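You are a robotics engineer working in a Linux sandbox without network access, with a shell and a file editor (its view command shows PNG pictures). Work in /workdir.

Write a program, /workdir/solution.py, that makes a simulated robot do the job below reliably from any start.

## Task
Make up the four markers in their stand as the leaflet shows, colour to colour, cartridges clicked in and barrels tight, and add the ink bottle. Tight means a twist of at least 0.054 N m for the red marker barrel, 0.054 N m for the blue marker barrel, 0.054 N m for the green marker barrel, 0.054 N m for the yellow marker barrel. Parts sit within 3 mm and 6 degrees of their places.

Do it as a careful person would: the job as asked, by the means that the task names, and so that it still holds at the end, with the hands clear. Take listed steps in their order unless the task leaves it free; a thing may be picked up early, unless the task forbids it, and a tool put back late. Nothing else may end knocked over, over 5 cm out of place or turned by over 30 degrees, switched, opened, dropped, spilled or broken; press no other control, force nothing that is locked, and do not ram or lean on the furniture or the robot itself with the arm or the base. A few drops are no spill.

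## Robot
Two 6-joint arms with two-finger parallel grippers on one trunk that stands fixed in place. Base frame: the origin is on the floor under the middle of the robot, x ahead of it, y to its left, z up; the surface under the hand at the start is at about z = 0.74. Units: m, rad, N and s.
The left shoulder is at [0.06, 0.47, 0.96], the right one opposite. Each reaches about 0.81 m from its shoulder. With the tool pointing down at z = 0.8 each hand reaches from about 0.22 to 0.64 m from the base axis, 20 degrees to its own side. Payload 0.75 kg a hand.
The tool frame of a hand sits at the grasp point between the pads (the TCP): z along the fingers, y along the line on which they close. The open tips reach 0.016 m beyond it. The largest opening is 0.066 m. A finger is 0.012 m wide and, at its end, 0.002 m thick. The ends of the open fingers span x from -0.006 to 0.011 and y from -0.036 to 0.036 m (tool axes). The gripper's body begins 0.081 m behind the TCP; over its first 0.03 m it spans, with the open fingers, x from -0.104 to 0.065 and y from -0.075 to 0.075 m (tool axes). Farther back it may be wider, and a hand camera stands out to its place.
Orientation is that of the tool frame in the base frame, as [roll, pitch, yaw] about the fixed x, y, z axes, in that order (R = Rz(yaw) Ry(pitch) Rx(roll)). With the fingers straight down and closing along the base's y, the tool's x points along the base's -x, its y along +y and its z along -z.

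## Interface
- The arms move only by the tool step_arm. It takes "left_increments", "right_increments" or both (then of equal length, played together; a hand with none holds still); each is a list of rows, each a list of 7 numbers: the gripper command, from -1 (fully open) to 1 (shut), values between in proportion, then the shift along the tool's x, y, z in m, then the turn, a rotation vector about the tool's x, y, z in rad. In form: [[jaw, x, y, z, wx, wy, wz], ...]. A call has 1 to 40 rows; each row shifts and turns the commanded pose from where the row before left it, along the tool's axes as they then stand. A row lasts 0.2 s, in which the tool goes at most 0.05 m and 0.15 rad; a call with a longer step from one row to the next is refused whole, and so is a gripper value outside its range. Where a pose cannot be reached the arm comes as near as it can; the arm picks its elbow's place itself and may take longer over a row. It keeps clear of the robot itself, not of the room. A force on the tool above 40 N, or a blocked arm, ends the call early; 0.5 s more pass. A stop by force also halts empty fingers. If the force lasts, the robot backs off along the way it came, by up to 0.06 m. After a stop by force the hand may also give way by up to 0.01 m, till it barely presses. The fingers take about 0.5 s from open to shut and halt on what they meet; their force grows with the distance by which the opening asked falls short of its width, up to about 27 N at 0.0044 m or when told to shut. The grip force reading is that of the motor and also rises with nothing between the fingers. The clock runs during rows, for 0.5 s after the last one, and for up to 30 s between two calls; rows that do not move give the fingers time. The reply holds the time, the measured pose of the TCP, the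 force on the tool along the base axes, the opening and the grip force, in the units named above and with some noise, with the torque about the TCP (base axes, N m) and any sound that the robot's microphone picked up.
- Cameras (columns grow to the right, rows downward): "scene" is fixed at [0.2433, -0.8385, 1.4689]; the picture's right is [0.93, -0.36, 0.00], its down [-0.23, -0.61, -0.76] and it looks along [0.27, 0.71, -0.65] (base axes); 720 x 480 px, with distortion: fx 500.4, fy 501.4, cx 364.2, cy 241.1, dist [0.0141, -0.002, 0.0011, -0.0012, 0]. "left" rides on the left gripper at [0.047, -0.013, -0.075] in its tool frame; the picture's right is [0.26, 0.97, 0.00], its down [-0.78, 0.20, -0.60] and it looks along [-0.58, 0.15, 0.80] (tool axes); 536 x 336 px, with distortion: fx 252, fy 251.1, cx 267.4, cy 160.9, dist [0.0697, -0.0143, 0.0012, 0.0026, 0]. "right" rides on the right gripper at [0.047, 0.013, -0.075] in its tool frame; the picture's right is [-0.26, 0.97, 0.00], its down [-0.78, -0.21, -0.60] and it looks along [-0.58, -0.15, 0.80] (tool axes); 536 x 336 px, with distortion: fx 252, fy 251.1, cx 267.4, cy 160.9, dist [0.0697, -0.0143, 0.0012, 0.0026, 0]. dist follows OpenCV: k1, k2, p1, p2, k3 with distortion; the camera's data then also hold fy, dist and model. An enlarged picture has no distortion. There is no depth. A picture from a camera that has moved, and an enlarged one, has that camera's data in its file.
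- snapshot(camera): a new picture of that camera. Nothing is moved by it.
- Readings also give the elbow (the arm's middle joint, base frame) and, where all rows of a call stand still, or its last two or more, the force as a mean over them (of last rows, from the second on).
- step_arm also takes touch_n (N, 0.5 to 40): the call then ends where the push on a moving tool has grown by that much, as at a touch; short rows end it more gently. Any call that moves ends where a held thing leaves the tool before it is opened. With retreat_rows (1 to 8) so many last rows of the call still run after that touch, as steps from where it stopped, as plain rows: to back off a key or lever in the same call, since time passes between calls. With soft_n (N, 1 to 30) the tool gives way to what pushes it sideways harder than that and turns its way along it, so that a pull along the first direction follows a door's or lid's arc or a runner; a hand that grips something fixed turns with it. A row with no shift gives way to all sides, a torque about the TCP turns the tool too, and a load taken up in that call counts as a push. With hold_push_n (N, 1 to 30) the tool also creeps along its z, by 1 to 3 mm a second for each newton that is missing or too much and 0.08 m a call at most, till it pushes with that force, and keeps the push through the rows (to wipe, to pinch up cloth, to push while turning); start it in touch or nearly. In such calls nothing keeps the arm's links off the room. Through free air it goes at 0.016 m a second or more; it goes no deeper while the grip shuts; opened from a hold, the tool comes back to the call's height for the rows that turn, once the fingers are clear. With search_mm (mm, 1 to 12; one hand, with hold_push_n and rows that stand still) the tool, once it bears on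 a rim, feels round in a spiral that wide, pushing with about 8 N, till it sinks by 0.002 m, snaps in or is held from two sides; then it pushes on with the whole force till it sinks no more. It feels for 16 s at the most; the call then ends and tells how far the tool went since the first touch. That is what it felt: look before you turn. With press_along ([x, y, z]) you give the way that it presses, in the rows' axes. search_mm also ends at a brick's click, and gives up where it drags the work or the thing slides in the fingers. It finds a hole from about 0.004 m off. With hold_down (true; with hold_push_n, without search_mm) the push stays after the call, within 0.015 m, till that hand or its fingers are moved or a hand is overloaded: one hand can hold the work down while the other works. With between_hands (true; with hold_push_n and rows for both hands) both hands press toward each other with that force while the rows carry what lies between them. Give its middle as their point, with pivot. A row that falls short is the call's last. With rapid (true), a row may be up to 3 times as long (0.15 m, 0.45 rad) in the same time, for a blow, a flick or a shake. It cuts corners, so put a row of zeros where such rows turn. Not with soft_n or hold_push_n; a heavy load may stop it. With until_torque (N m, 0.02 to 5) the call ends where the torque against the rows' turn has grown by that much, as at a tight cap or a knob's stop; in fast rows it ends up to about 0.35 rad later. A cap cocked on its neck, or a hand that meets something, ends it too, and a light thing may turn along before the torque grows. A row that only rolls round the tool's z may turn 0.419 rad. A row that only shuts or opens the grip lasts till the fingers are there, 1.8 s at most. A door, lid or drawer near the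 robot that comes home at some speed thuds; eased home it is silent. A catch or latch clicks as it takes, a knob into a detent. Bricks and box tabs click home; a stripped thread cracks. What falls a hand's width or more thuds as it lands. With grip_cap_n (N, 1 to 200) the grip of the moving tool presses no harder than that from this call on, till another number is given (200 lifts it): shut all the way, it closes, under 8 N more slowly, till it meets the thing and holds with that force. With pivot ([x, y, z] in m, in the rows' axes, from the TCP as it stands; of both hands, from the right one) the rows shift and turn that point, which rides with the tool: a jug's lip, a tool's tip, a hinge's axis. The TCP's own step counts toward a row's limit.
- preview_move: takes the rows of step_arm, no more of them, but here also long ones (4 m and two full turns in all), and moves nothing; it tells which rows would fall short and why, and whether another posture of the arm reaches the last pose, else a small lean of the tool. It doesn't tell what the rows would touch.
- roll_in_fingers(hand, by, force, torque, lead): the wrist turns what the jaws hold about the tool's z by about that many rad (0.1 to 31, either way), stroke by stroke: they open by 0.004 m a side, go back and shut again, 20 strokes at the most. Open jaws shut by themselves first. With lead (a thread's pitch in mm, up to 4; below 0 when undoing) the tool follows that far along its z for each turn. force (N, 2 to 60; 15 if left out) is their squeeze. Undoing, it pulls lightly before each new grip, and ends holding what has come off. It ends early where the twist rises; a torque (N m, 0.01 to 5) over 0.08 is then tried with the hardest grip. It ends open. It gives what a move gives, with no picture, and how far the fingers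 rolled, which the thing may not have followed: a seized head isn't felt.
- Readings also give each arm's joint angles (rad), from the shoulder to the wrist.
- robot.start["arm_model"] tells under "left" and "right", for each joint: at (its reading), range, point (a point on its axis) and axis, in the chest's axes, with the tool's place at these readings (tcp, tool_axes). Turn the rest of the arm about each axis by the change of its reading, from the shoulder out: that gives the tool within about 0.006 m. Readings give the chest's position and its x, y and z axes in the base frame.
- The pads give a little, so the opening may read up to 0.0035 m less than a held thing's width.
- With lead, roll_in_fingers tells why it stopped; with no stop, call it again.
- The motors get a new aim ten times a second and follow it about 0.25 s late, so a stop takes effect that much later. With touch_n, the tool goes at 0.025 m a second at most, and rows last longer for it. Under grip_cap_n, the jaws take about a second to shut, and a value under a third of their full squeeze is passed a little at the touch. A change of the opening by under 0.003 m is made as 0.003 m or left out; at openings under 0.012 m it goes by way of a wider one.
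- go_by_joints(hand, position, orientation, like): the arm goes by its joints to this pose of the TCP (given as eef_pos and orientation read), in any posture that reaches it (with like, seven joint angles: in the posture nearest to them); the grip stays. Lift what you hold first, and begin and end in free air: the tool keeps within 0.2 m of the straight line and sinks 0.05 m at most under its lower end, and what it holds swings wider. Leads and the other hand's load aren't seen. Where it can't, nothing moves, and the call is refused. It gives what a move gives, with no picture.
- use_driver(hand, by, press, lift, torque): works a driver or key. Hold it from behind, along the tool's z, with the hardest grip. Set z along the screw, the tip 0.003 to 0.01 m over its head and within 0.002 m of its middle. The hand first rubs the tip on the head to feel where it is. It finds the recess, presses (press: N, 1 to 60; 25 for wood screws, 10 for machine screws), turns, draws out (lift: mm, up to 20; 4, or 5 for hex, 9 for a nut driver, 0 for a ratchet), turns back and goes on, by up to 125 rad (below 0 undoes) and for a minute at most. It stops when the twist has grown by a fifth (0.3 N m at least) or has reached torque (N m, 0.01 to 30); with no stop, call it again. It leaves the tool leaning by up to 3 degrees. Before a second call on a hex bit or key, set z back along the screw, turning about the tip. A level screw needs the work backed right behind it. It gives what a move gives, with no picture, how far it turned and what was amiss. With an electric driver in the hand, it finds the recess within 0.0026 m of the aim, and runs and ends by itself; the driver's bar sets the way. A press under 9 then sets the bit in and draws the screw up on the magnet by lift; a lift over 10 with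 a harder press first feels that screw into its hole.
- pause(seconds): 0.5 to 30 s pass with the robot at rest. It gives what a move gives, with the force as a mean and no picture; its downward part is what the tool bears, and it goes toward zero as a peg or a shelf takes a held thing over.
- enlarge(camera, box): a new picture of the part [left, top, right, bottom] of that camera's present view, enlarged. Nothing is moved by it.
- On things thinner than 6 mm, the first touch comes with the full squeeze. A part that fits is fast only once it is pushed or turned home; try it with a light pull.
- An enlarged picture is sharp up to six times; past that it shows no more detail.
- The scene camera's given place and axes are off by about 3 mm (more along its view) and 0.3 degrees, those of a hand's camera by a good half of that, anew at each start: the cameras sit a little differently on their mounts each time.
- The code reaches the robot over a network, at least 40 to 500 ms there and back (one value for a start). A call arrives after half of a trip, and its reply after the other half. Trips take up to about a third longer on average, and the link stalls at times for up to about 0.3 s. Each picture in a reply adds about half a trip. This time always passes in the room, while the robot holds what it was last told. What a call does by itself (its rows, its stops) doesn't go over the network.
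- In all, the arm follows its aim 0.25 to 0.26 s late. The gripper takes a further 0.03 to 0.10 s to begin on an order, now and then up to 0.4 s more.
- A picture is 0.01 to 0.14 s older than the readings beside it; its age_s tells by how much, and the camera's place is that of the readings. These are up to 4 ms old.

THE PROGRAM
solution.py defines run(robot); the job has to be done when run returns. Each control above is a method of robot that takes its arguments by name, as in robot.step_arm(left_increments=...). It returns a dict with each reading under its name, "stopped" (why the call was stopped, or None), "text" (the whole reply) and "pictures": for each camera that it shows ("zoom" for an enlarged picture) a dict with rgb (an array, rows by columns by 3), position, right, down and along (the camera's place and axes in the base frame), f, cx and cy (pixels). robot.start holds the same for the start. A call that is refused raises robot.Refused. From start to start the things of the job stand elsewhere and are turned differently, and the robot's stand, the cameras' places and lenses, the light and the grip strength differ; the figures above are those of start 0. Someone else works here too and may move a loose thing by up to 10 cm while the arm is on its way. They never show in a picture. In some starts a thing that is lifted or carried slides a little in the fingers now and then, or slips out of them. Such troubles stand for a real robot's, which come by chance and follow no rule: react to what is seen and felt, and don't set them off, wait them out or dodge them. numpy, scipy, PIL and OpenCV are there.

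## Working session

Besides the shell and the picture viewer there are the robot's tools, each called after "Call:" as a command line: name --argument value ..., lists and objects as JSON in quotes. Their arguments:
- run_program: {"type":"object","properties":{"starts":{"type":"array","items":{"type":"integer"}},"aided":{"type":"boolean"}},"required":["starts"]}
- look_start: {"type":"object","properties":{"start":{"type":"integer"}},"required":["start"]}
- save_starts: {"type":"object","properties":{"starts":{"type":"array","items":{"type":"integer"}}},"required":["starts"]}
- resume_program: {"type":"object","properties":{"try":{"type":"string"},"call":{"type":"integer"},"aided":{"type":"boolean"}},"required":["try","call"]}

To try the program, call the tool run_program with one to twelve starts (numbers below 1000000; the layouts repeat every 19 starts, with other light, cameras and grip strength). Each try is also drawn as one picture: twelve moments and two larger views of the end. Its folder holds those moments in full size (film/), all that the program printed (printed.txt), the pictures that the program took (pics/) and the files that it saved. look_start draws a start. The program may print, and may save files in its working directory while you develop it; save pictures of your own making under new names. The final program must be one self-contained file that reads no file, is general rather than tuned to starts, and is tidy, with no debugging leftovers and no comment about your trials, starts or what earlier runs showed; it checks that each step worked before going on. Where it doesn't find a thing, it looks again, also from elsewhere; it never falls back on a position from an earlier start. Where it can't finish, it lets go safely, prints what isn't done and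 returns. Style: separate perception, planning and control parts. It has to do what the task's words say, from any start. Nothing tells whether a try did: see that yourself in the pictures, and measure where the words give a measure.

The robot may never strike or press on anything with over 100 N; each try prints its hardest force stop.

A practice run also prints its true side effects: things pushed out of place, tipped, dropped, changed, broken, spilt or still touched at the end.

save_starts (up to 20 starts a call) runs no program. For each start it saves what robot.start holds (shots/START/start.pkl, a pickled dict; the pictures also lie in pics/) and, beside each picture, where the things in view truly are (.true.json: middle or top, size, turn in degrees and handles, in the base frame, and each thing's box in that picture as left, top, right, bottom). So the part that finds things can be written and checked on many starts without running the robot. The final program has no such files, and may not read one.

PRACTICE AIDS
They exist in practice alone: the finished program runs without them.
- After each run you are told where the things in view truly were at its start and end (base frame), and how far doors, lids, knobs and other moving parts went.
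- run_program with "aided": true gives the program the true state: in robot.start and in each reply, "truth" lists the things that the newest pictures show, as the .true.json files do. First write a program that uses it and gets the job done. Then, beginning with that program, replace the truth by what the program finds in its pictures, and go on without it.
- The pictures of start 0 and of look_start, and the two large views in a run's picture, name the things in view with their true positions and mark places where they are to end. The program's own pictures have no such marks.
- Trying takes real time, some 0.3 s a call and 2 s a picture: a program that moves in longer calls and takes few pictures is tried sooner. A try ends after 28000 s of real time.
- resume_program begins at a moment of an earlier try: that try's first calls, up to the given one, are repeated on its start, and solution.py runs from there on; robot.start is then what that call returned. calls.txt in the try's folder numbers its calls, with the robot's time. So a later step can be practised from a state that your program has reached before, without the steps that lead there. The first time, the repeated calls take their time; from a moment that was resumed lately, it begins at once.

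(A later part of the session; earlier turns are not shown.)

View /workdir/runs/052_start66/film.png

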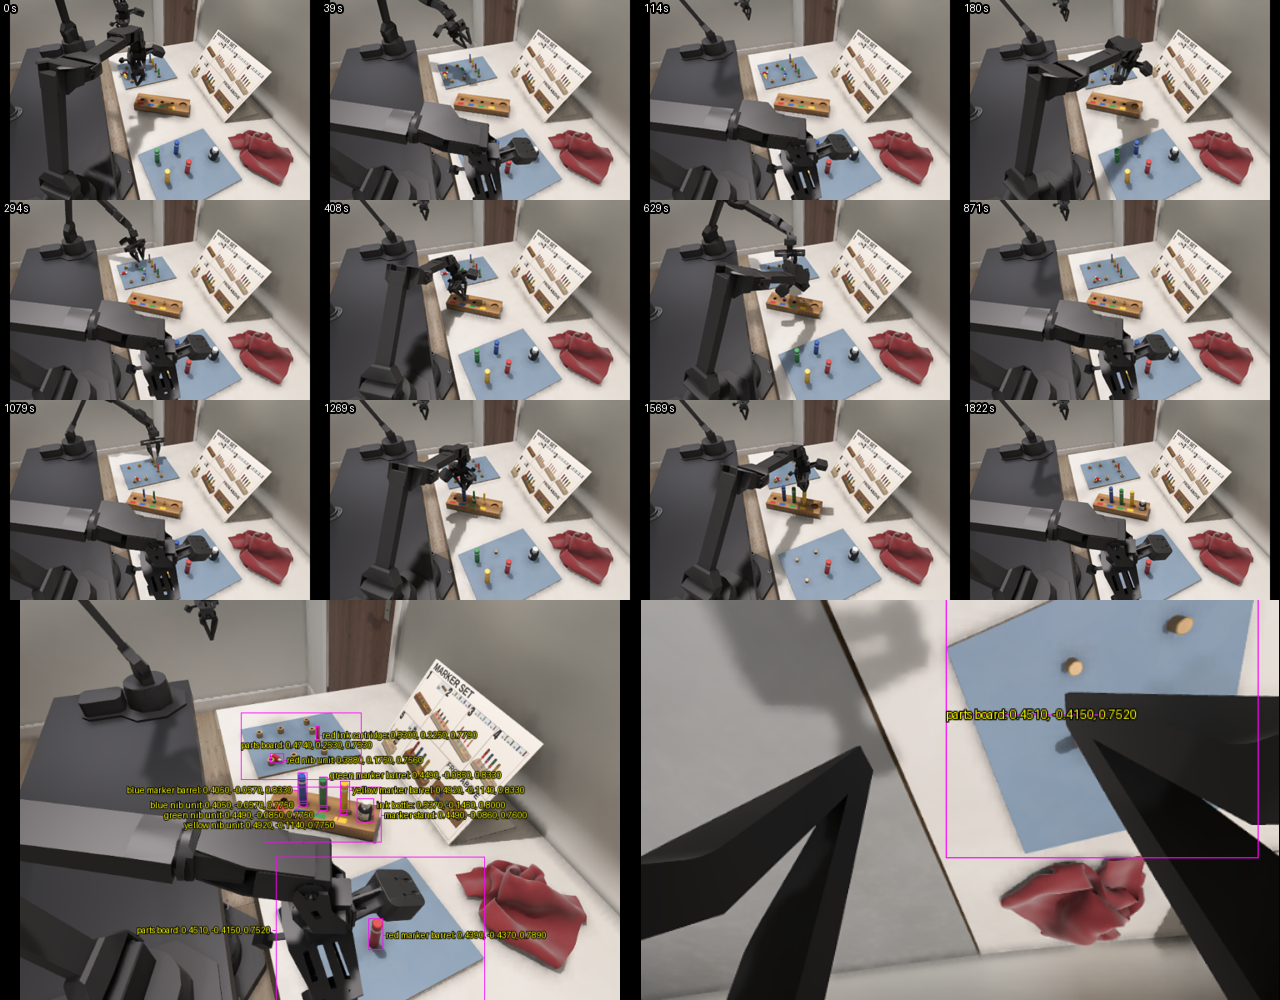

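```bash
cd /workdir && wc -l src/*.py && cat src/i_job.py
```

```text
   264 src/a_geom.py
   186 src/b_edges.py
   193 src/c_shapes.py
   274 src/d_find.py
    59 src/e_calib.py
   573 src/f_plan.py
   243 src/f_shove.py
   318 src/g_control.py
   480 src/h_hand.py
   365 src/i_job.py
  2955 total


# ======================================================================
# The job
# ======================================================================

BOTTLE_REACH, LEANING_REACH = 0.68, 0.725   # from a shoulder, with fingers that lean as far as a bottle or a cartridge lets
SETBACKS = 7   # per part, before it is given up


class Job:
    """The left hand fetches nibs and cartridges; the right one, which reaches the stand upright, does the rest."""

    def __init__(self, robot):
        self.link, self.scene = Link(robot), Scene()
        chest = np.array(robot.start["chest position"], float)
        self.hands = [Hand(Arm(self.link, name, Kinematics(robot.start["arm_model"][name], chest)), self.scene)
                      for name in ("left", "right")]
        self.left, self.right = self.hands
        self.left.partner, self.right.partner = self.right, self.left
        self.arms = [hand.kin for hand in self.hands]
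        self.home, self.current, self.strokes = None, None, 0

    def working(self, hand):
        """A hand, with the other one out of its way."""
        hand.partner.park()
        return hand

    def hand_of(self, kin):
        return self.working(self.hands[self.arms.index(kin)])

    # ---- finding things

    def scene_view(self):
        view = View(self.link.call("snapshot", camera="scene")["pictures"]["scene"])
        view.white = white_of(view)
        return view

    def look_at(self, target, unlike=()):
        """A picture of a place by the hand that is nearer to it, or else by the other; None if neither can."""
        for hand in sorted(self.hands, key=lambda hand: norm(target - hand.kin.shoulder)):
            view = self.working(hand).look_at(target, unlike=unlike)
            if view:
                return view
        return None

    def locate_stand(self, hand=None):
        """Find the stand, first about where it was and then all over the table."""
        scene, views = self.scene, []
        elsewhere = [np.array([x, y, STAND_TOP]) for x in (0.42, 0.55) for y in (0.0, -0.15, 0.15)]
        for place in [scene.stand[:3, 3]] * 2 + elsewhere:
            view = hand.look_at(place) if hand and not views else self.look_at(place, views)
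            fit = view and find_stand(view, scene.filled())
            dbg("locate", view, fit, scene.stand)
            if fit:
                scene.put_stand(fit.T)
                return
            views += [view] if view else []
            hand = None
        raise Trouble("the stand isn't to be found")

    def calibrate_arms(self):
        """Learn both arms' errors from the stand. Returns the pictures taken."""
        scene = self.scene
        scene.stand = stand_pose([0.5, 0.0, 0.0])
        for hand in self.hands:
            hand.park()
        fit = find_stand(self.scene_view())
        if fit:
            scene.put_stand(fit.T)
        else:
            self.locate_stand()
        for _ in range(3):
            seen = [self.working(hand).sightings() for hand in self.hands]
            if all(len(sightings) >= 4 for _, sightings in seen):
                group = [sighting for _, sightings in seen for sighting in sightings]
                place = calibrate(self.arms, group)
                misfits = [norm(sighting.misfit(place)) for sighting in group]
                dbg("calibrated", place, np.round(misfits, 1))
                if np.percentile(misfits, 80) < 8:
                    scene.put_stand(stand_pose(place))
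                    return [hand.arm.corrected(view) for hand, (views, _) in zip(self.hands, seen) for view in views]
                for kin in self.arms:
                    kin.set_errors(np.zeros(18))
            self.locate_stand()
        raise Trouble("the arms couldn't be calibrated")

    def view_board(self, hand):
        """Pictures that take in the whole of the board on a hand's side."""
        self.working(hand)
        views = [hand.look_at(np.array([0.45, hand.side * y, BOARD_TOP]), 0.36) for y in (0.25, 0.45)]
        return [view for view in views if view]

    def survey_board(self, hand, shapes):
        """Find the board on a hand's side and the parts on it, from lower viewpoints too if some don't show."""
        scene, views, close = self.scene, self.view_board(hand), []
        parts = [part for part in scene.parts.values() if part.shape in shapes]
        fit = find_board(views, hand.side)
        board = fit.T if fit else shift(0.45, hand.side * 0.35, BOARD_TOP)
        for slant in (0.0, 0.6, 0.9):
            for x, y in ((-0.11, -0.06), (-0.11, 0.06), (0.03, 0.06), (0.03, -0.06)):
                close += [view for view in [hand.look_at(apply(board, [x, y, 0.0]), unlike=close, slant=slant)] if view]
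            fit = find_board(views + close, hand.side)
            if fit:
                board, scene.back = fit.T, max(scene.back, fit.T[0, 3] + BOARD_HALF[0] + 0.06)
                scene.put_board(hand.side, board)
            self.take_stock(close[-6:], parts)
            if all(part.T is not None for part in parts):
                break
        for view in views + close: dbg("survey", view, None, None)
        for part in parts:
            part.last_seen = board[:3, 3]
        for view in close:
            scene.add_collars(find_collars(view, scene.on_board))
        return views + close

    def survey(self, earlier):
        """Find the boards, the parts on them and the table's edge."""
        scene = self.scene
        views = earlier + self.survey_board(self.right, (BARREL, BOTTLE)) + self.survey_board(self.left, (NIB, CARTRIDGE))
        front = find_front(views)
        scene.front = front if front else min([board[0, 3] - BOARD_HALF[0] for board in scene.boards.values()], default=0.3)
        scene.unseen, self.home = 0.0, scene.stand
        dbg("front", front, scene.back)

    def take_stock(self, views, parts):
        """Place each of some parts that is missing where the pictures show it best, apart from others of its colour."""
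        scene, found = self.scene, []
        for part in parts:
            if part.T is None:
                rest = [hiding(view, [(other.shape, other.T) for other in scene.alike(part)], 0.004) for view in views]
                fits = agreed_parts(rest, part.shape, part.colour, scene.floor, scene.in_work_area)
                found += [(fit, part) for fit in fits]
        for fit, part in sorted(found, key=lambda pair: -pair[0].score):
            middle = apply(fit.T, EZ * part.shape.length / 2)
            crowded = any(norm(other.middle - middle) < 0.03 for other in scene.alike(part))
            if part.T is None and fit.score > (0.45 if crowded else 0.2):
                scene.rest(part, fit.T)
                dbg("stock", part, fit.score)

    def search(self, part):
        """Look for a missing part, first where it last was and then farther and farther from there."""
        scene, views = self.scene, []
        if norm((part.last_seen - scene.seat(part)[:3, 3])[:2]) < 0.03:
            scene.put_in(part)   # it may have dropped into its seat
            with contextlib.suppress(Trouble):
                self.working(self.right).check_seat(part, PUT_IN[part.shape], at_hand=False)
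            if part.T is not None:
                return
        if scene.on_board(part.last_seen):   # the whole board may have been moved
            side = min(scene.boards, key=lambda side: norm(part.last_seen - scene.boards[side][:3, 3]))
            hand = self.left if side > 0 else self.right
            fit = find_board(self.view_board(hand), hand.side)
            dbg("board", fit and place_of(fit.T), place_of(scene.boards[hand.side]))
            if fit and norm(fit.T[:2, 3] - scene.boards[side][:2, 3]) > 0.006:
                scene.put_board(hand.side, fit.T)
        last = np.array([*part.last_seen[:2], BOARD_TOP])
        places = sorted((np.array([x, y, BOARD_TOP]) for x in (scene.front + 0.08, scene.front + 0.25)
                         for y in np.arange(-0.6, 0.61, 0.15)), key=lambda place: norm(place - last))
        for place in [last] + places:
            for _ in range(2):
                view = self.look_at(place, views[-1:])
                views += [view] if view else []
                if view: dbg("search", view, None, None)
            self.take_stock(views[-2:], [part])
            if part.T is not None:
                return
        part.setbacks += 3
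        raise Trouble(f"the {part.name} isn't to be found")

    # ---- the steps

    def slide_stand(self, shortfall, strokes=8):
        """Slide the stand, with whichever hands are free, until a measure of its place is met."""
        scene = self.scene
        for _ in range(strokes):
            if measured(shortfall, scene.stand) <= 0:
                scene.trail = []
                break
            free = [hand.kin for hand in self.hands if not hand.held]
            stroke = next_stroke(scene, free, shortfall) if self.strokes < 40 else None
            if stroke is None:
                break
            self.strokes += 1
            dbg("stroke", stroke)
            hand, before = self.hand_of(stroke.kin), scene.stand
            scene.trail.append(before)
            hand.shove(stroke)
            self.locate_stand(hand)
            if travel(before, scene.stand) < 0.3 * travel(before, stroke.stand):
                scene.failed_strokes.append(stroke.bar(stroke.kin, 0.1))

    def fetch(self, parts):
        """Take up the handiest of some loose parts."""
        self.current, pick = best_move(self.arms, self.scene, parts)
        if pick is None:
            self.current = part = min(parts, key=lambda part: part.setbacks)
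            if self.scene.floor(part.middle) < STAND_TOP:   # it may lie too close to the stand for the fingers
                self.slide_stand(both(closer_than(0.035, part), self.workable(part.shape)), 3)
            part.lose()
            raise Trouble(f"there is no way to take the {part.name}")
        part, hand = self.current, self.hand_of(pick.kin)
        hand.arm.grip(pick.opening)
        if not hand.inspect(part, pick.tool):
            part.setbacks += 0.5
            return
        pick = best_move(self.arms, self.scene, [part])[1]
        if pick is None:
            raise Trouble(f"there is no room to take the {part.name}")
        dbg("pick", part, pick)
        hand = self.hand_of(pick.kin)
        hand.take(part, pick)
        if pick.leave is None:
            hand.check_held()
        else:
            hand.put_down(pick.leave)

    def deliver(self, hand):
        """Bring the part that a hand holds to its seat, by way of the other hand if need be."""
        part = self.current = hand.held
        if best_seating(hand.kin, self.scene, part, hand.grasp) is None:
            self.working(hand).partner.receive()
            hand = hand.partner
        self.working(hand).insert()
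        hand.check_seat(part, PUT_IN[part.shape])

    def fasten(self, part):
        self.current = part
        if part.shape is CARTRIDGE and not part.clicked:
            self.working(self.right).click_in(part)
        elif part.shape is BARREL:
            self.working(self.right).screw_on(part)
            self.right.check_seat(part, FITTED)
        part.done = True
        dbg("done", part)

    def workable(self, shape):
        """A measure of how far places of the stand are from letting the arms fit a kind of part and what follows it."""
        scene, right, upright = self.scene, self.right.kin, upright_reach(self.right.kin)
        if shape is BOTTLE:   # the hand can lean less where the markers are on its side of the recess
            reach = max(upright, BOTTLE_REACH - 0.03 * max(0, scene.parts[BOTTLE, None].setbacks - 1))
            return within_reach(scene, [RECESS_X], [(right, reach)], 0.05)
        reaches = [(right, upright)] + ([] if shape is BARREL else [(self.left.kin, LEANING_REACH)])
        return within_reach(scene, list(SOCKET_X.values()), reaches)

    def advance(self, parts):
        """Do the next thing toward getting some parts of one kind into the stand."""
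        self.slide_stand(self.workable(parts[0].shape))
        holding = [hand for hand in self.hands if hand.held]
        seated = [part for part in parts if part.in_stand]
        missing = [part for part in parts if part.T is None]
        if holding:
            self.deliver(holding[0])
        elif seated:
            self.fasten(seated[0])
        elif missing:
            self.current = missing[0]
            self.search(missing[0])
        else:
            self.fetch(parts)

    def lay_down(self, hand):
        part = hand.held
        T = best_laying(hand.kin, self.scene, part, hand.grasp)
        if T is None:
            raise Trouble(f"there is no place to leave the {part.name}")
        self.working(hand).put_down(T)
        part.lose()

    def recover(self, trouble):
        """Get both hands into free air and catch up with what has changed."""
        print(f"setback: {trouble}")
        dbg("trouble", trouble)
        if self.current:
            self.current.setbacks += 1
        for hand in sorted(self.hands, key=lambda hand: bool(hand.held)):
            if not hand.parked():
                hand.retreat()
        for hand in self.hands:
            hand.park()
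        self.locate_stand()
        for hand in self.hands:
            hand.fumbles += 1
            if hand.held and hand.fumbles >= FUMBLES:
                self.lay_down(hand)

    def due(self, shape):
        """The parts of a kind that are still to be fitted and can be."""
        under = {CARTRIDGE: NIB, BARREL: CARTRIDGE}.get(shape)
        return [part for part in self.scene.parts.values() if part.shape is shape and not part.done
                and part.setbacks < SETBACKS and (under is None or self.scene.parts[under, part.colour].done)]

    def attempt(self, step, *arguments):
        """Run a step; after a setback, recover. Returns whether the step went through."""
        self.current = None
        try:
            step(*arguments)
            return True
        except Exception as trouble:   # whatever went wrong, the hands have to get clear
            try:
                self.recover(trouble)
            except Exception as further:
                print(f"setback: {further}")
                dbg("trouble", further)
            return False

    def prepare(self):
        self.survey(self.calibrate_arms())

    def fit_all(self, shape):
        for _ in range(60):
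            if not self.due(shape):
                break
            self.attempt(self.advance, self.due(shape))

    def return_stand(self, condition=None):
        """Slide the stand back to where it stood, as far as a further measure of its place allows."""
        for goal in (near_to(self.home, 0.03, 0.3), near_to(self.home), near_to(self.home)):
            self.attempt(self.slide_stand, both(goal, condition or goal), 3)

    def return_before_bottle(self):
        """Slide the stand back by its empty recess, unless that puts the recess out of reach and it can wait."""
        scene, bottle, workable = self.scene, self.scene.parts[BOTTLE, None], self.workable(BOTTLE)
        present = bottle.T, bottle.in_stand
        scene.put_in(bottle)
        first = measured(workable, self.home) < 0.02 or next_stroke(scene, self.arms, near_to(self.home)) is None
        bottle.T, bottle.in_stand = present
        if first:
            self.return_stand(workable)

    def review(self, part):
        self.current = part
        self.working(self.right).check_seat(part, FITTED, at_hand=False)

    def assemble(self):
        """Fit the parts in the leaflet's order, put the stand back, and make good what a last look finds amiss."""
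        for _ in range(2):
            for shape in (NIB, CARTRIDGE, BARREL):
                self.fit_all(shape)
            if self.due(BOTTLE):
                self.return_before_bottle()
            self.fit_all(BOTTLE)
            self.return_stand()
            shown = [part for part in self.scene.parts.values() if part.done and part.shape in (BARREL, BOTTLE)]
            if all([self.attempt(self.review, part) for part in shown]):
                break

    def finish(self):
        """Lay down whatever is still held, get the hands clear and tell what isn't done."""
        for hand in self.hands * 2:
            if hand.still_holds():
                self.attempt(self.lay_down, hand)
        for hand in self.hands:
            self.attempt(hand.park)
        left_over = [part.name for part in self.scene.parts.values() if not part.done]
        print("not fitted: " + ", ".join(left_over) if left_over else "all parts are fitted")
        if self.home is not None and measured(near_to(self.home), self.scene.stand) > 0.005:
            print("the stand isn't back in its place")


def run(robot):
    job = Job(robot)
    if any(job.attempt(job.prepare) for _ in range(3)):
        job.attempt(job.assemble)
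    job.finish()
```

```bash
cd /workdir && cat src/h_hand.py
```

```text
# ======================================================================
# Control: an arm at work in the scene, looking, taking and putting
# ======================================================================

GENTLE_GRIP, FULL_GRIP = 5, 200
FUMBLES = 3   # setbacks with one grasp, before the part is laid down to be taken anew
SUNK = {NIB: 0.031, CARTRIDGE: 0.010, BARREL: 0.0, BOTTLE: 0.013}   # the height up to which a seated part is hidden
# How far over its seat, beside it and aslant a part may appear: once it is fitted, and when it has only been put in.
FITTED = (0.003, 0.0035, 0.08)
PUT_IN = {NIB: FITTED, CARTRIDGE: (0.004, 0.006, 0.15), BARREL: (0.014, 0.008, 0.2), BOTTLE: FITTED}
PROBES = np.vstack([np.zeros((2, 3)), 0.001 * ring(3), 0.0015 * ring(3, math.pi / 3)])   # where to try for a hole
SCREWING_PAD = np.array([0.0012, 0.0, 0.013])   # nearly on the wrist's axis, yet well within the pads
WRIST_SWEEP = 2.7
TIGHT, TIGHT_ENOUGH = 0.22, 0.17   # N m at the wrist's motor, which also has up to 0.11 N m of friction to overcome


class Hand:
    """An arm with its camera in the scene. `held` is the part in its fingers, `grasp` that part's pose in the tool."""

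    def __init__(self, arm, scene):
        self.arm, self.kin, self.scene = arm, arm.kin, scene
        self.side = float(np.sign(arm.kin.shoulder[1]))
        self.held = self.grasp = self.partner = None
        self.fumbles = 0   # setbacks with the present grasp

    # ---- getting about

    def points(self):
        points = hand_points(self.arm.opening)
        return points if self.held is None else np.vstack([points, apply(self.grasp, self.held.shape.hull())])

    def go(self, goal):
        """Go through free air to a tool pose or to joint angles."""
        q = self.kin.inverse(goal) if goal.ndim == 2 else goal
        others = arm_points(self.partner.kin, self.partner.arm.joints, self.partner.points())
        stations = None if q is None else route(self.kin, self.scene, self.arm.joints, q, self.points(), others)
        if stations is None:
            raise Trouble(f"no free way for the {self.arm.name} arm")
        self.arm.swing(*stations)

    def rest_joints(self):
        return self.kin.inverse(pose(pointing(0.0), [0.3, self.side * 0.55, 1.0]))

    def parked(self):
        return effort(self.rest_joints(), self.arm.joints) < 0.25

    def park(self):
        if not self.parked():
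            self.go(self.rest_joints())

    def withdraw(self, distance):
        self.arm.glide(backed(self.arm.tool, distance), 0.01)

    def retreat(self):
        """Get into free air from wherever the hand is: empty fingers back off if there is room, else it rises."""
        arm = self.arm
        self.still_holds()
        arm.relax()
        if not self.held and arm.jaw == 1 and arm.opening > 0.004:
            self.let_go()
        here, points = arm.tool, self.points()
        needed = min(self.scene.clearance(apply(here, points)), 0.01) - 0.002
        for move, distance in itertools.product([raised] if self.held else [backed, raised], (0.06, 0.04, 0.02)):
            path = [move(here, distance * k / 3) for k in (1, 2, 3)]
            free = move is raised or all(self.scene.clearance(apply(T, points)) > needed for T in path)
            if free and self.kin.inverse(path[-1]) is not None:
                arm.glide(path[-1], 0.008)
                return

    # ---- looking

    def best_lookout(self, poses, points):
        """Of some tool poses, the free one that shows the most of some points; earlier ones win a tie."""
        hand, scores = self.points(), []
        for rank, T in enumerate(poses):
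            free = self.kin.inverse(T, 0.03) is not None and self.scene.clearance(apply(T, hand)) > 0.012
            scores.append(in_sight(self.arm.blank_view(T), points) - 0.01 * rank if free else -math.inf)
        if max(scores) < 0:
            raise Trouble("no free place to look from")
        return poses[int(np.argmax(scores))]

    def look_at(self, target, distance=0.28, unlike=(), slant=0.0):
        """A picture of a place from the handiest viewpoint at about a slant that isn't near any in `unlike`."""
        if not self.held and self.arm.jaw > -1:
            self.arm.grip(FULL_OPENING)
        options = viewpoints(self.kin, self.arm.mount, self.scene, target, [distance, 1.3 * distance], self.points())
        if not options:
            return None
        here = self.arm.joints

        def cost(q):
            eye = (self.kin.forward(q) @ self.arm.mount)[:3, 3]
            likeness_of_views = sum(max(0.0, 1 - norm(eye - view.frame[:3, 3]) / 0.15) for view in unlike)
            off_slant = abs(angle_between(eye - target, EZ) - slant)
            return effort(q, here) + 8 * norm(eye - target) + 3 * likeness_of_views + 3 * off_slant

        self.go(min(options, key=cost))
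        view = self.arm.look()
        return hiding(view, [(self.held.shape, view.tool @ self.grasp)]) if self.held else view

    def sightings(self, count=7):
        """See the stand from very different postures; the same pictures show the camera's seat and its white."""
        arm, views = self.arm, []
        options = viewpoints(self.kin, arm.mount, self.scene, self.scene.stand[:3, 3], (0.23, 0.3, 0.38), self.points())
        for q in varied_tour(options, arm.joints, count) if options else []:
            self.go(q)
            views.append(arm.look())
        if views:
            arm.mount, arm.white = camera_mount(views, arm.given_mount), np.median([view.white for view in views], 0)
        for view in views:
            arm.corrected(view).white = arm.white
            dbg("calib", view, None, None)
        return views, [Sighting(self.kin, view, fit) for view in views for fit in [find_stand(view)] if fit]

    def stand_in(self, view, slack=0.004, if_shown=False):
        """The stand's exact pose in a picture, where it has to be about where it was; the scene learns of it."""
        scene = self.scene
        things = [(part.shape, part.T) for part in scene.things() if part.in_stand]
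        things += [(self.held.shape, view.tool @ self.grasp)] if self.held else []
        reach = slack * view.focal[0] / norm(view.frame[:3, 3] - scene.stand[:3, 3])
        fit = fit_outline([hiding(view, things)], lambda eye: stand_outline(eye, scene.filled()), scene.stand,
                          [slack, slack, 0.002, 0.008, 0.008, 5 * slack], (2 * reach + 4, reach + 3, 4, 3, 2))
        dbg("stand", view, fit, scene.stand)
        if if_shown and fit.tried < 40:
            return scene.stand
        if fit.support < 0.55 or fit.count < 15:
            raise Trouble("the stand isn't where it was")
        scene.put_stand(fit.T)
        return fit.T

    def view_stand(self, tool):
        """See the stand from a little above and behind a tool pose, with the hand turned much as it is there."""
        ahead = unit((tool @ self.arm.mount)[:3, 2] * [1, 1, 0])
        poses = [pose(rot(np.cross(EZ, ahead) * dip) @ tool[:3, :3], tool[:3, 3] + EZ * up - ahead * back)
                 for dip in (0.0, 0.3, 0.6) for up in (0.03, 0.05, 0.015) for back in (0.0, 0.04, 0.08, 0.12)]
        marks = apply(self.scene.stand, [[x, y, 0] for x in np.linspace(-0.12, 0.12, 7) for y in (-0.035, 0.0, 0.035)])
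        best = self.best_lookout(poses, marks)
        if in_sight(self.arm.blank_view(best), marks) > 0.15:
            self.go(best)
            view = self.arm.look()
        else:
            view = self.look_at(self.scene.stand[:3, 3], 0.24)
        if view is None:
            raise Trouble("no free place to look from")
        self.stand_in(view, 0.006)
        return view

    def still_holds(self):
        """Whether a part is between the fingers; one that has slipped out is to be looked for under them."""
        if self.held and self.arm.opening < 0.004:
            self.held.last_seen, self.held = apply(self.arm.tool, PAD), None
        return self.held is not None

    def holds_poorly(self):
        """Whether the part is only caught by the pads' edge, where it won't stay."""
        return norm(apply(inv(self.grasp), PAD)[:2]) > self.held.shape.radius + 0.0015

    def check_held(self):
        """See how the held part sits in the fingers."""
        part, arm = self.held, self.arm
        if not self.still_holds():
            raise Trouble(f"the {part.name} isn't in the fingers")
        view = arm.look(apply(arm.tool @ self.grasp, part.shape.hull(0.01)), 4.0)
        fit = find_held(view, part.shape, part.colour, self.grasp)
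        dbg("held", view, fit, view.tool @ self.grasp, part)
        grasp = inv(view.tool) @ fit.T
        if fit.support > 0.55:
            self.grasp = grasp
        elif fit.support < 0.25 or norm(grasp[:3, 3] - self.grasp[:3, 3]) > 0.003:
            raise Trouble(f"the {part.name} isn't held as it should be")

    def inspect(self, part, tool):
        """Look closely at a loose part and its neighbours, with the hand turned as it will take it.

        Returns whether the part is about as it was thought to be.
        """
        arm, scene = self.arm, self.scene
        around = apply(part.T, part.shape.hull(0.008))
        offsets = [(x, 0.0, -back) for back in (0.06, 0.09, 0.13) for x in (0.02, 0.0, 0.04)]
        self.go(self.best_lookout([tool @ shift(*offset) for offset in offsets], around))
        view = arm.look(apply(part.T, part.shape.hull(0.03)), 3.0)
        fits = [refit_part(view, part.shape, part.colour, part.T, (0.005, 0.003, 0.08), 0.005)]
        if fits[0].support < 0.85:
            fits += find_parts(view, part.shape, part.colour, scene.floor, lambda point: norm(point - part.middle) < 0.1)
        fit = max(fits, key=lambda fit: fit.support * fit.count ** 0.25)
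        dbg("inspect", view, fit, part.T, part)
        if fit.support < 0.6:
            part.lose()
            raise Trouble(f"the {part.name} isn't where it was")
        as_thought = all(norm(apply(fit.T, end) - apply(part.T, end)) < 0.018 for end in (0 * EZ, part.shape.length * EZ))
        scene.rest(part, fit.T, close=as_thought)
        for other in scene.things():
            if other is not part and not other.in_stand and norm(other.middle - part.middle) < 0.08:
                fit = fit_part([view], other.shape, other.colour, other.T, (0.004, 0.001, 0.02), 0.005)
                if fit.support > 0.6 and fit.count > 20:
                    scene.rest(other, fit.T)
        scene.add_collars(find_collars(view, scene.on_board))
        return as_thought

    # ---- taking and letting go

    def take(self, part, pick):
        """Close in along the fingers, pinch the part and lift it."""
        arm, tool = self.arm, pick.tool
        arm.grip(pick.opening)
        self.go(backed(tool, 0.04))
        arm.glide(backed(tool, 0.02), 0.01)
        arm.settle(backed(tool, 0.02), PAD)
        sheathed = part.shape is CARTRIDGE and part.upright
        if sheathed:   # come to it from below, so that no joint has to reverse while it is drawn out of its collar
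            arm.glide(raised(tool, -0.005), 0.006)
            arm.glide(tool, 0.006)
            arm.settle(tool, PAD, 0.001, 0.004, 0.04, free=False)
        else:
            arm.glide(raised(tool, 0.007), 0.006)
            arm.lower(tool, PAD)
        gap = arm.gap_to(tool, PAD)[:3]
        dbg("take", arm, tool)
        if norm(gap) > (0.006 if sheathed else 0.004):
            raise Trouble(f"the fingers didn't get to the {part.name}")
        arm.grip(0.0, 2, grip_cap_n=GENTLE_GRIP if pick.leave is not None else FULL_GRIP)
        dbg("shut", arm, tool)
        self.held, self.grasp, self.fumbles = part, inv(arm.tool) @ part.T, 0
        if part.upright and part.shape in (CARTRIDGE, BARREL) and self.scene.on_board(part.middle):
            self.scene.add_collars([pose(p=part.T[:3, 3])])   # its collar or peg stays behind
        part.lose()
        up = raised(arm.tool, GRIPS[part.shape][3])
        arm.glide(up, 0.006)
        dbg("lifted", arm, up)

    def receive(self):
        """Take over the part that the other hand holds."""
        giver, arm, part = self.partner, self.arm, self.partner.held
        for _ in range(3):   # the part may shift in the fingers on the way
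            given = giver.grasp
            way = best_handover(giver.kin, self.kin, self.scene, part, given)
            if way is None:
                giver.fumbles = FUMBLES
                raise Trouble(f"the {part.name} can't be handed over as it is held")
            giver.go(way[1])
            giver.check_held()
            change = untwist(inv(given) @ giver.grasp)
            if norm(change[:3]) < 0.003 and norm(change[3:]) < 0.14:
                break
        T, grasp = giver.arm.tool @ giver.grasp, way[2]
        arm.grip(2 * part.shape.radius + MEETING_SLACK)
        self.go(backed(T @ inv(grasp), 0.08))
        for back in (0.04, 0.022):
            arm.glide(backed(T @ inv(grasp), back), 0.01)
            view = arm.look(apply(T, part.shape.hull(0.008)), 4.0)
            view.hidden = np.maximum(view.hidden, finger_mask(view, giver.arm.tool, giver.arm.opening))
            fit = find_offered(view, part.shape, part.colour, T)
            dbg("meet", view, fit, T, part)
            if fit.support > 0.5:
                T = fit.T
        tool = T @ inv(grasp)
        arm.settle(backed(tool, 0.02), PAD, vertical=0.0015)
        arm.glide(tool, 0.006)
        if norm(arm.settle(tool, PAD, 0.001, 0.001, 0.04, free=False)) < 0.004:
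            arm.grip(0.0, 2, grip_cap_n=FULL_GRIP)
        dbg("received", arm, tool)
        if not 0.004 < arm.opening < 2 * part.shape.radius + 0.004:
            raise Trouble(f"the {arm.name} hand didn't get hold of the {part.name}")
        self.held, self.grasp, self.fumbles = part, inv(arm.tool) @ T, 0
        giver.let_go()
        giver.withdraw(0.07)
        self.check_held()

    def put_down(self, T):
        """Leave the held part on the table or a board."""
        part, arm, tool = self.held, self.arm, raised(T, 0.0007) @ inv(self.grasp)
        self.go(raised(tool, 0.03))
        arm.glide(raised(tool, 0.008), 0.006)
        arm.lower(tool, PAD, 0.002, 0.009)
        left = arm.tool @ self.grasp
        self.let_go()
        self.scene.rest(part, left)
        self.withdraw(0.03)

    def let_go(self, slack=0.01):
        self.arm.grip(self.arm.opening + slack, 3)
        self.held = None

    # ---- sliding the stand

    def shove(self, stroke):
        arm, (start, touch, end) = self.arm, stroke.tools(stroke.R)
        arm.grip(0.0, grip_cap_n=GENTLE_GRIP)
        self.go(raised(start, 0.05))
        over = raised(start, STAND_TOP + 0.008 - stroke.start[2])
        arm.glide(over, 0.008)
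        arm.settle(over, FINGERTIP, 0.0015, turn=0.04)
        arm.glide(start, 0.005)
        dbg("down", arm, start)
        arm.drag(end, FINGERTIP, 4.0 if stroke.in_hole else 0.0)
        self.scene.put_stand(stroke.stand)
        free = pose(p=start[:3, 3] - touch[:3, 3]) @ arm.tool
        arm.glide(free, 0.008)
        arm.glide(raised(free, 0.06), 0.01)

    # ---- putting a part into the stand

    def approach_seat(self):
        """Bring the held part to over its seat. Returns its pose when seated, in the stand's frame."""
        part, scene = self.held, self.scene
        seating = best_seating(self.kin, scene, part, self.grasp)
        if seating is None:
            raise Trouble(f"the {part.name} can't be put in as it is held")
        place = inv(scene.stand) @ seating[1] @ self.grasp
        self.view_stand(raised(seating[1], HOVER[part.shape]))
        self.go(raised(scene.stand @ place, HOVER[part.shape] + RUN_UP) @ inv(self.grasp))
        return place

    def align(self, place):
        """See the held part, start downward and see the stand. Returns the tool's pose with the part seated."""
        self.check_held()
        height = (self.arm.tool @ self.grasp)[2, 3] - (self.scene.stand @ place)[2, 3]
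        self.arm.glide(raised(self.scene.stand @ place, height - RUN_UP) @ inv(self.grasp), 0.005)
        return self.stand_in(self.arm.look(), 0.003, if_shown=True) @ place @ inv(self.grasp)

    def probe(self, seated):
        """Steer the held part down toward a pose. Returns whether it got past the rim that it has to clear."""
        arm, shape = self.arm, self.held.shape
        foot = apply(self.grasp, EZ * (NIB_POINT if shape is NIB else 0.0))
        if -arm.gap_to(seated, foot)[2] > RIM[shape] + 0.02:
            arm.glide(raised(seated, RIM[shape] + 0.013), 0.005)
        past = arm.lower(raised(seated, PAST_RIM[shape]), foot, RIM[shape] - PAST_RIM[shape] - 0.002, 0.012)
        dbg("probe", arm, seated, foot)
        return "snap" in arm.link.heard or (past and norm(arm.gap_to(seated, foot)[:2]) < 0.006)

    def insert(self):
        """Put the held part into its seat, feeling for the way in, and let go of it."""
        part, arm, place = self.held, self.arm, self.approach_seat()
        arm.link.heard = ""
        for aside in PROBES:
            seated = self.align(place)
            if self.probe(pose(p=aside) @ seated) and self.still_holds():
                break
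            arm.glide(raised(seated, 0.018 - arm.gap_to(seated, PAD)[2]), 0.005)
            if self.held and self.holds_poorly():
                self.fumbles = FUMBLES
                raise Trouble(f"the {part.name} is working its way out of the fingers")
        else:
            part.misses.append(seated[:3, :3])
            raise Trouble(f"the {part.name} didn't go in")
        if part.shape is BARREL:   # on to the nib's neck, from where turning takes it on; lifting would raise the nib too
            arm.glide(raised(seated, 0.022), 0.005)
            arm.lower(raised(seated, 0.005), self.grasp[:3, 3], 0.002, 0.009)
            dbg("neck", arm, seated, self.grasp[:3, 3])
        part.clicked = "snap" in arm.link.heard
        arm.relax()
        self.let_go()
        self.scene.put_in(part)
        self.withdraw(0.05)

    def fit_seated(self, part):
        """A part's pose at its seat, by an enlarged picture from where the hand is."""
        scene, shape, seat = self.scene, part.shape, self.scene.seat(part)
        view = self.arm.look(apply(seat, shape.hull(0.03)), 3.0)
        eye = view.frame[:3, 3]
        view = hiding(view, [(other.shape, other.T) for other in scene.things() if other.colour != part.colour
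                             and other.in_stand and norm(other.T[:2, 3] - eye[:2]) < norm(seat[:2, 3] - eye[:2])])
        guesses = [raised(turned(seat, roll), up) for up in (0.0, 0.005, 0.011)
                   for roll in np.radians([0, 30] if shape is NIB else [0])]
        guesses += [seat @ pose(rot(0.16 * way), EZ * 0.003) for way in ring(4) if shape is BOTTLE]
        rim = seat[2, 3] + SUNK[shape]
        fits = [fit_part([view], shape, part.colour, T, (0.0015, 0.003, 0.1), 0.004, (rim - T[2, 3], 1.0))
                for T in guesses]
        fit = max(fits, key=lambda fit: fit.support - 0.1 * fit.rms)
        dbg("seat", view, fit, seat, part)
        return fit

    def check_seat(self, part, leeway, at_hand=True):
        """See, from more places if need be, that a part is in its seat. If it isn't, the scene learns so."""
        scene, views, sightings = self.scene, [], []
        for attempt in range(3 if at_hand else 4):
            if at_hand and attempt == 0:
                views.append(self.view_stand(raised(self.arm.tool, -0.02)))
            else:
                view = self.look_at(apply(scene.stand, [scene.socket(part) / 2, 0.0, 0.03]), 0.24, views, 0.9)
                if view is None:
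                    break
                self.stand_in(view, 0.006)
                views.append(view)
            fit = self.fit_seated(part)
            if fit.support > 0.45 and fit.count >= 15:
                sightings.append((fit.support * fit.count, fit.T, scene.misplacement(part, fit.T)))
                if fit.count >= 45 and np.all(sightings[-1][2] < leeway):
                    return
        if not sightings:
            part.lose()
            raise Trouble(f"the {part.name} doesn't show in its seat")
        _, seen, misplacement = best_of(sightings)
        if np.any(misplacement > leeway):
            part.done = False
            if np.any(misplacement > PUT_IN[part.shape]):
                part.T, part.in_stand = seen, False
            raise Trouble(f"the {part.name} isn't down in its seat")

    # ---- fastening a part that is in its seat

    def come_down_on(self, part, height, pad, wrist=None):
        """Bring the open fingers round the top of a seated part, along its axis. Returns the tool's pose there."""
        arm, scene, here = self.arm, self.scene, self.arm.joints
        options = picks(self.kin, scene, part, 0, height)
        if not options:
            raise Trouble(f"the {part.name} is out of reach")
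        pick = max(options, key=lambda pick: pick.merit - effort(self.kin.inverse(pick.tool), here))
        spin = 0.0 if wrist is None else wrist - self.kin.sense * self.kin.inverse(pick.tool)[5]
        place = inv(scene.stand) @ turned(pick.tool @ pose(p=PAD), spin) @ pose(p=-pad)
        arm.grip(pick.width + 0.012)
        self.view_stand(raised(scene.stand @ place, 0.02))
        tool = scene.stand @ place
        self.go(backed(tool, 0.04))
        arm.glide(backed(tool, 0.022), 0.008)
        arm.settle(backed(tool, 0.022), pad)
        arm.glide(tool, 0.006)
        arm.settle(tool, pad, free=False)
        dbg("above", arm, tool)
        return tool

    def close_on(self, part):
        self.arm.grip(0.0, 2, grip_cap_n=FULL_GRIP)
        if abs(self.arm.opening - 2 * part.shape.radius + 0.0012) > 0.003:
            raise Trouble(f"the fingers didn't close on the {part.name}")

    def click_in(self, part):
        """Press a cartridge into its nib, harder and harder, until it is heard to snap."""
        arm = self.arm
        tool = self.come_down_on(part, 0.054, PAD)
        self.close_on(part)
        arm.link.heard = ""
        for force in (6, 10, 14, 18, 22, 26):
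            arm.push(-EZ * force, PAD, 3, 2)
            dbg(f"push {force}", arm, tool)
            if "snap" in arm.link.heard or arm.tool[2, 3] < tool[2, 3] - 0.012:
                break
        part.clicked = "snap" in arm.link.heard
        arm.relax()
        self.let_go()
        self.withdraw(0.05)
        if not part.clicked:
            raise Trouble(f"the {part.name} didn't click")

    def tightened(self):
        """Twist on in small steps; whether what the fingers hold stands up to the full twist, or to all they can give."""
        felt = [0.0]
        for _ in range(14):
            self.arm.roll(0.012, 0.1, 3)
            felt.append(self.arm.twist_felt())
            dbg("twist", round(felt[-1], 3))
            if np.mean(felt[-2:]) > TIGHT:
                return True
        return np.mean(felt[-6:]) > TIGHT_ENOUGH

    def screw_on(self, part):
        """Turn a barrel stroke by stroke until it is tight."""
        arm, sense, tight = self.arm, self.kin.sense, False
        tool = self.come_down_on(part, 0.068, SCREWING_PAD, -WRIST_SWEEP)
        for _ in range(8):
            self.close_on(part)
            arm.push(-EZ * 2.0, SCREWING_PAD)
            while not tight and sense * arm.joints[5] < WRIST_SWEEP - 0.2:
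                ran = arm.roll(WRIST_SWEEP - sense * arm.joints[5], 0.1, until_torque=0.12)
                dbg("rolled", arm, tool);dbg("twist", round(arm.twist_felt(), 3))
                tight = (not ran or arm.twist_felt() > 0.1) and self.tightened()
                if arm.opening < 0.012:
                    raise Trouble(f"the {part.name} slipped from the fingers")
            arm.relax()
            self.let_go()
            if tight:
                break
            arm.roll(-WRIST_SWEEP - sense * arm.joints[5], 0.14)
            arm.settle(tool, SCREWING_PAD, 0.001, turn=0.05, free=False)
        dbg("screwed", _, tight)
        self.withdraw(0.05)
        if not tight:
            raise Trouble(f"the {part.name} didn't get tight")
```

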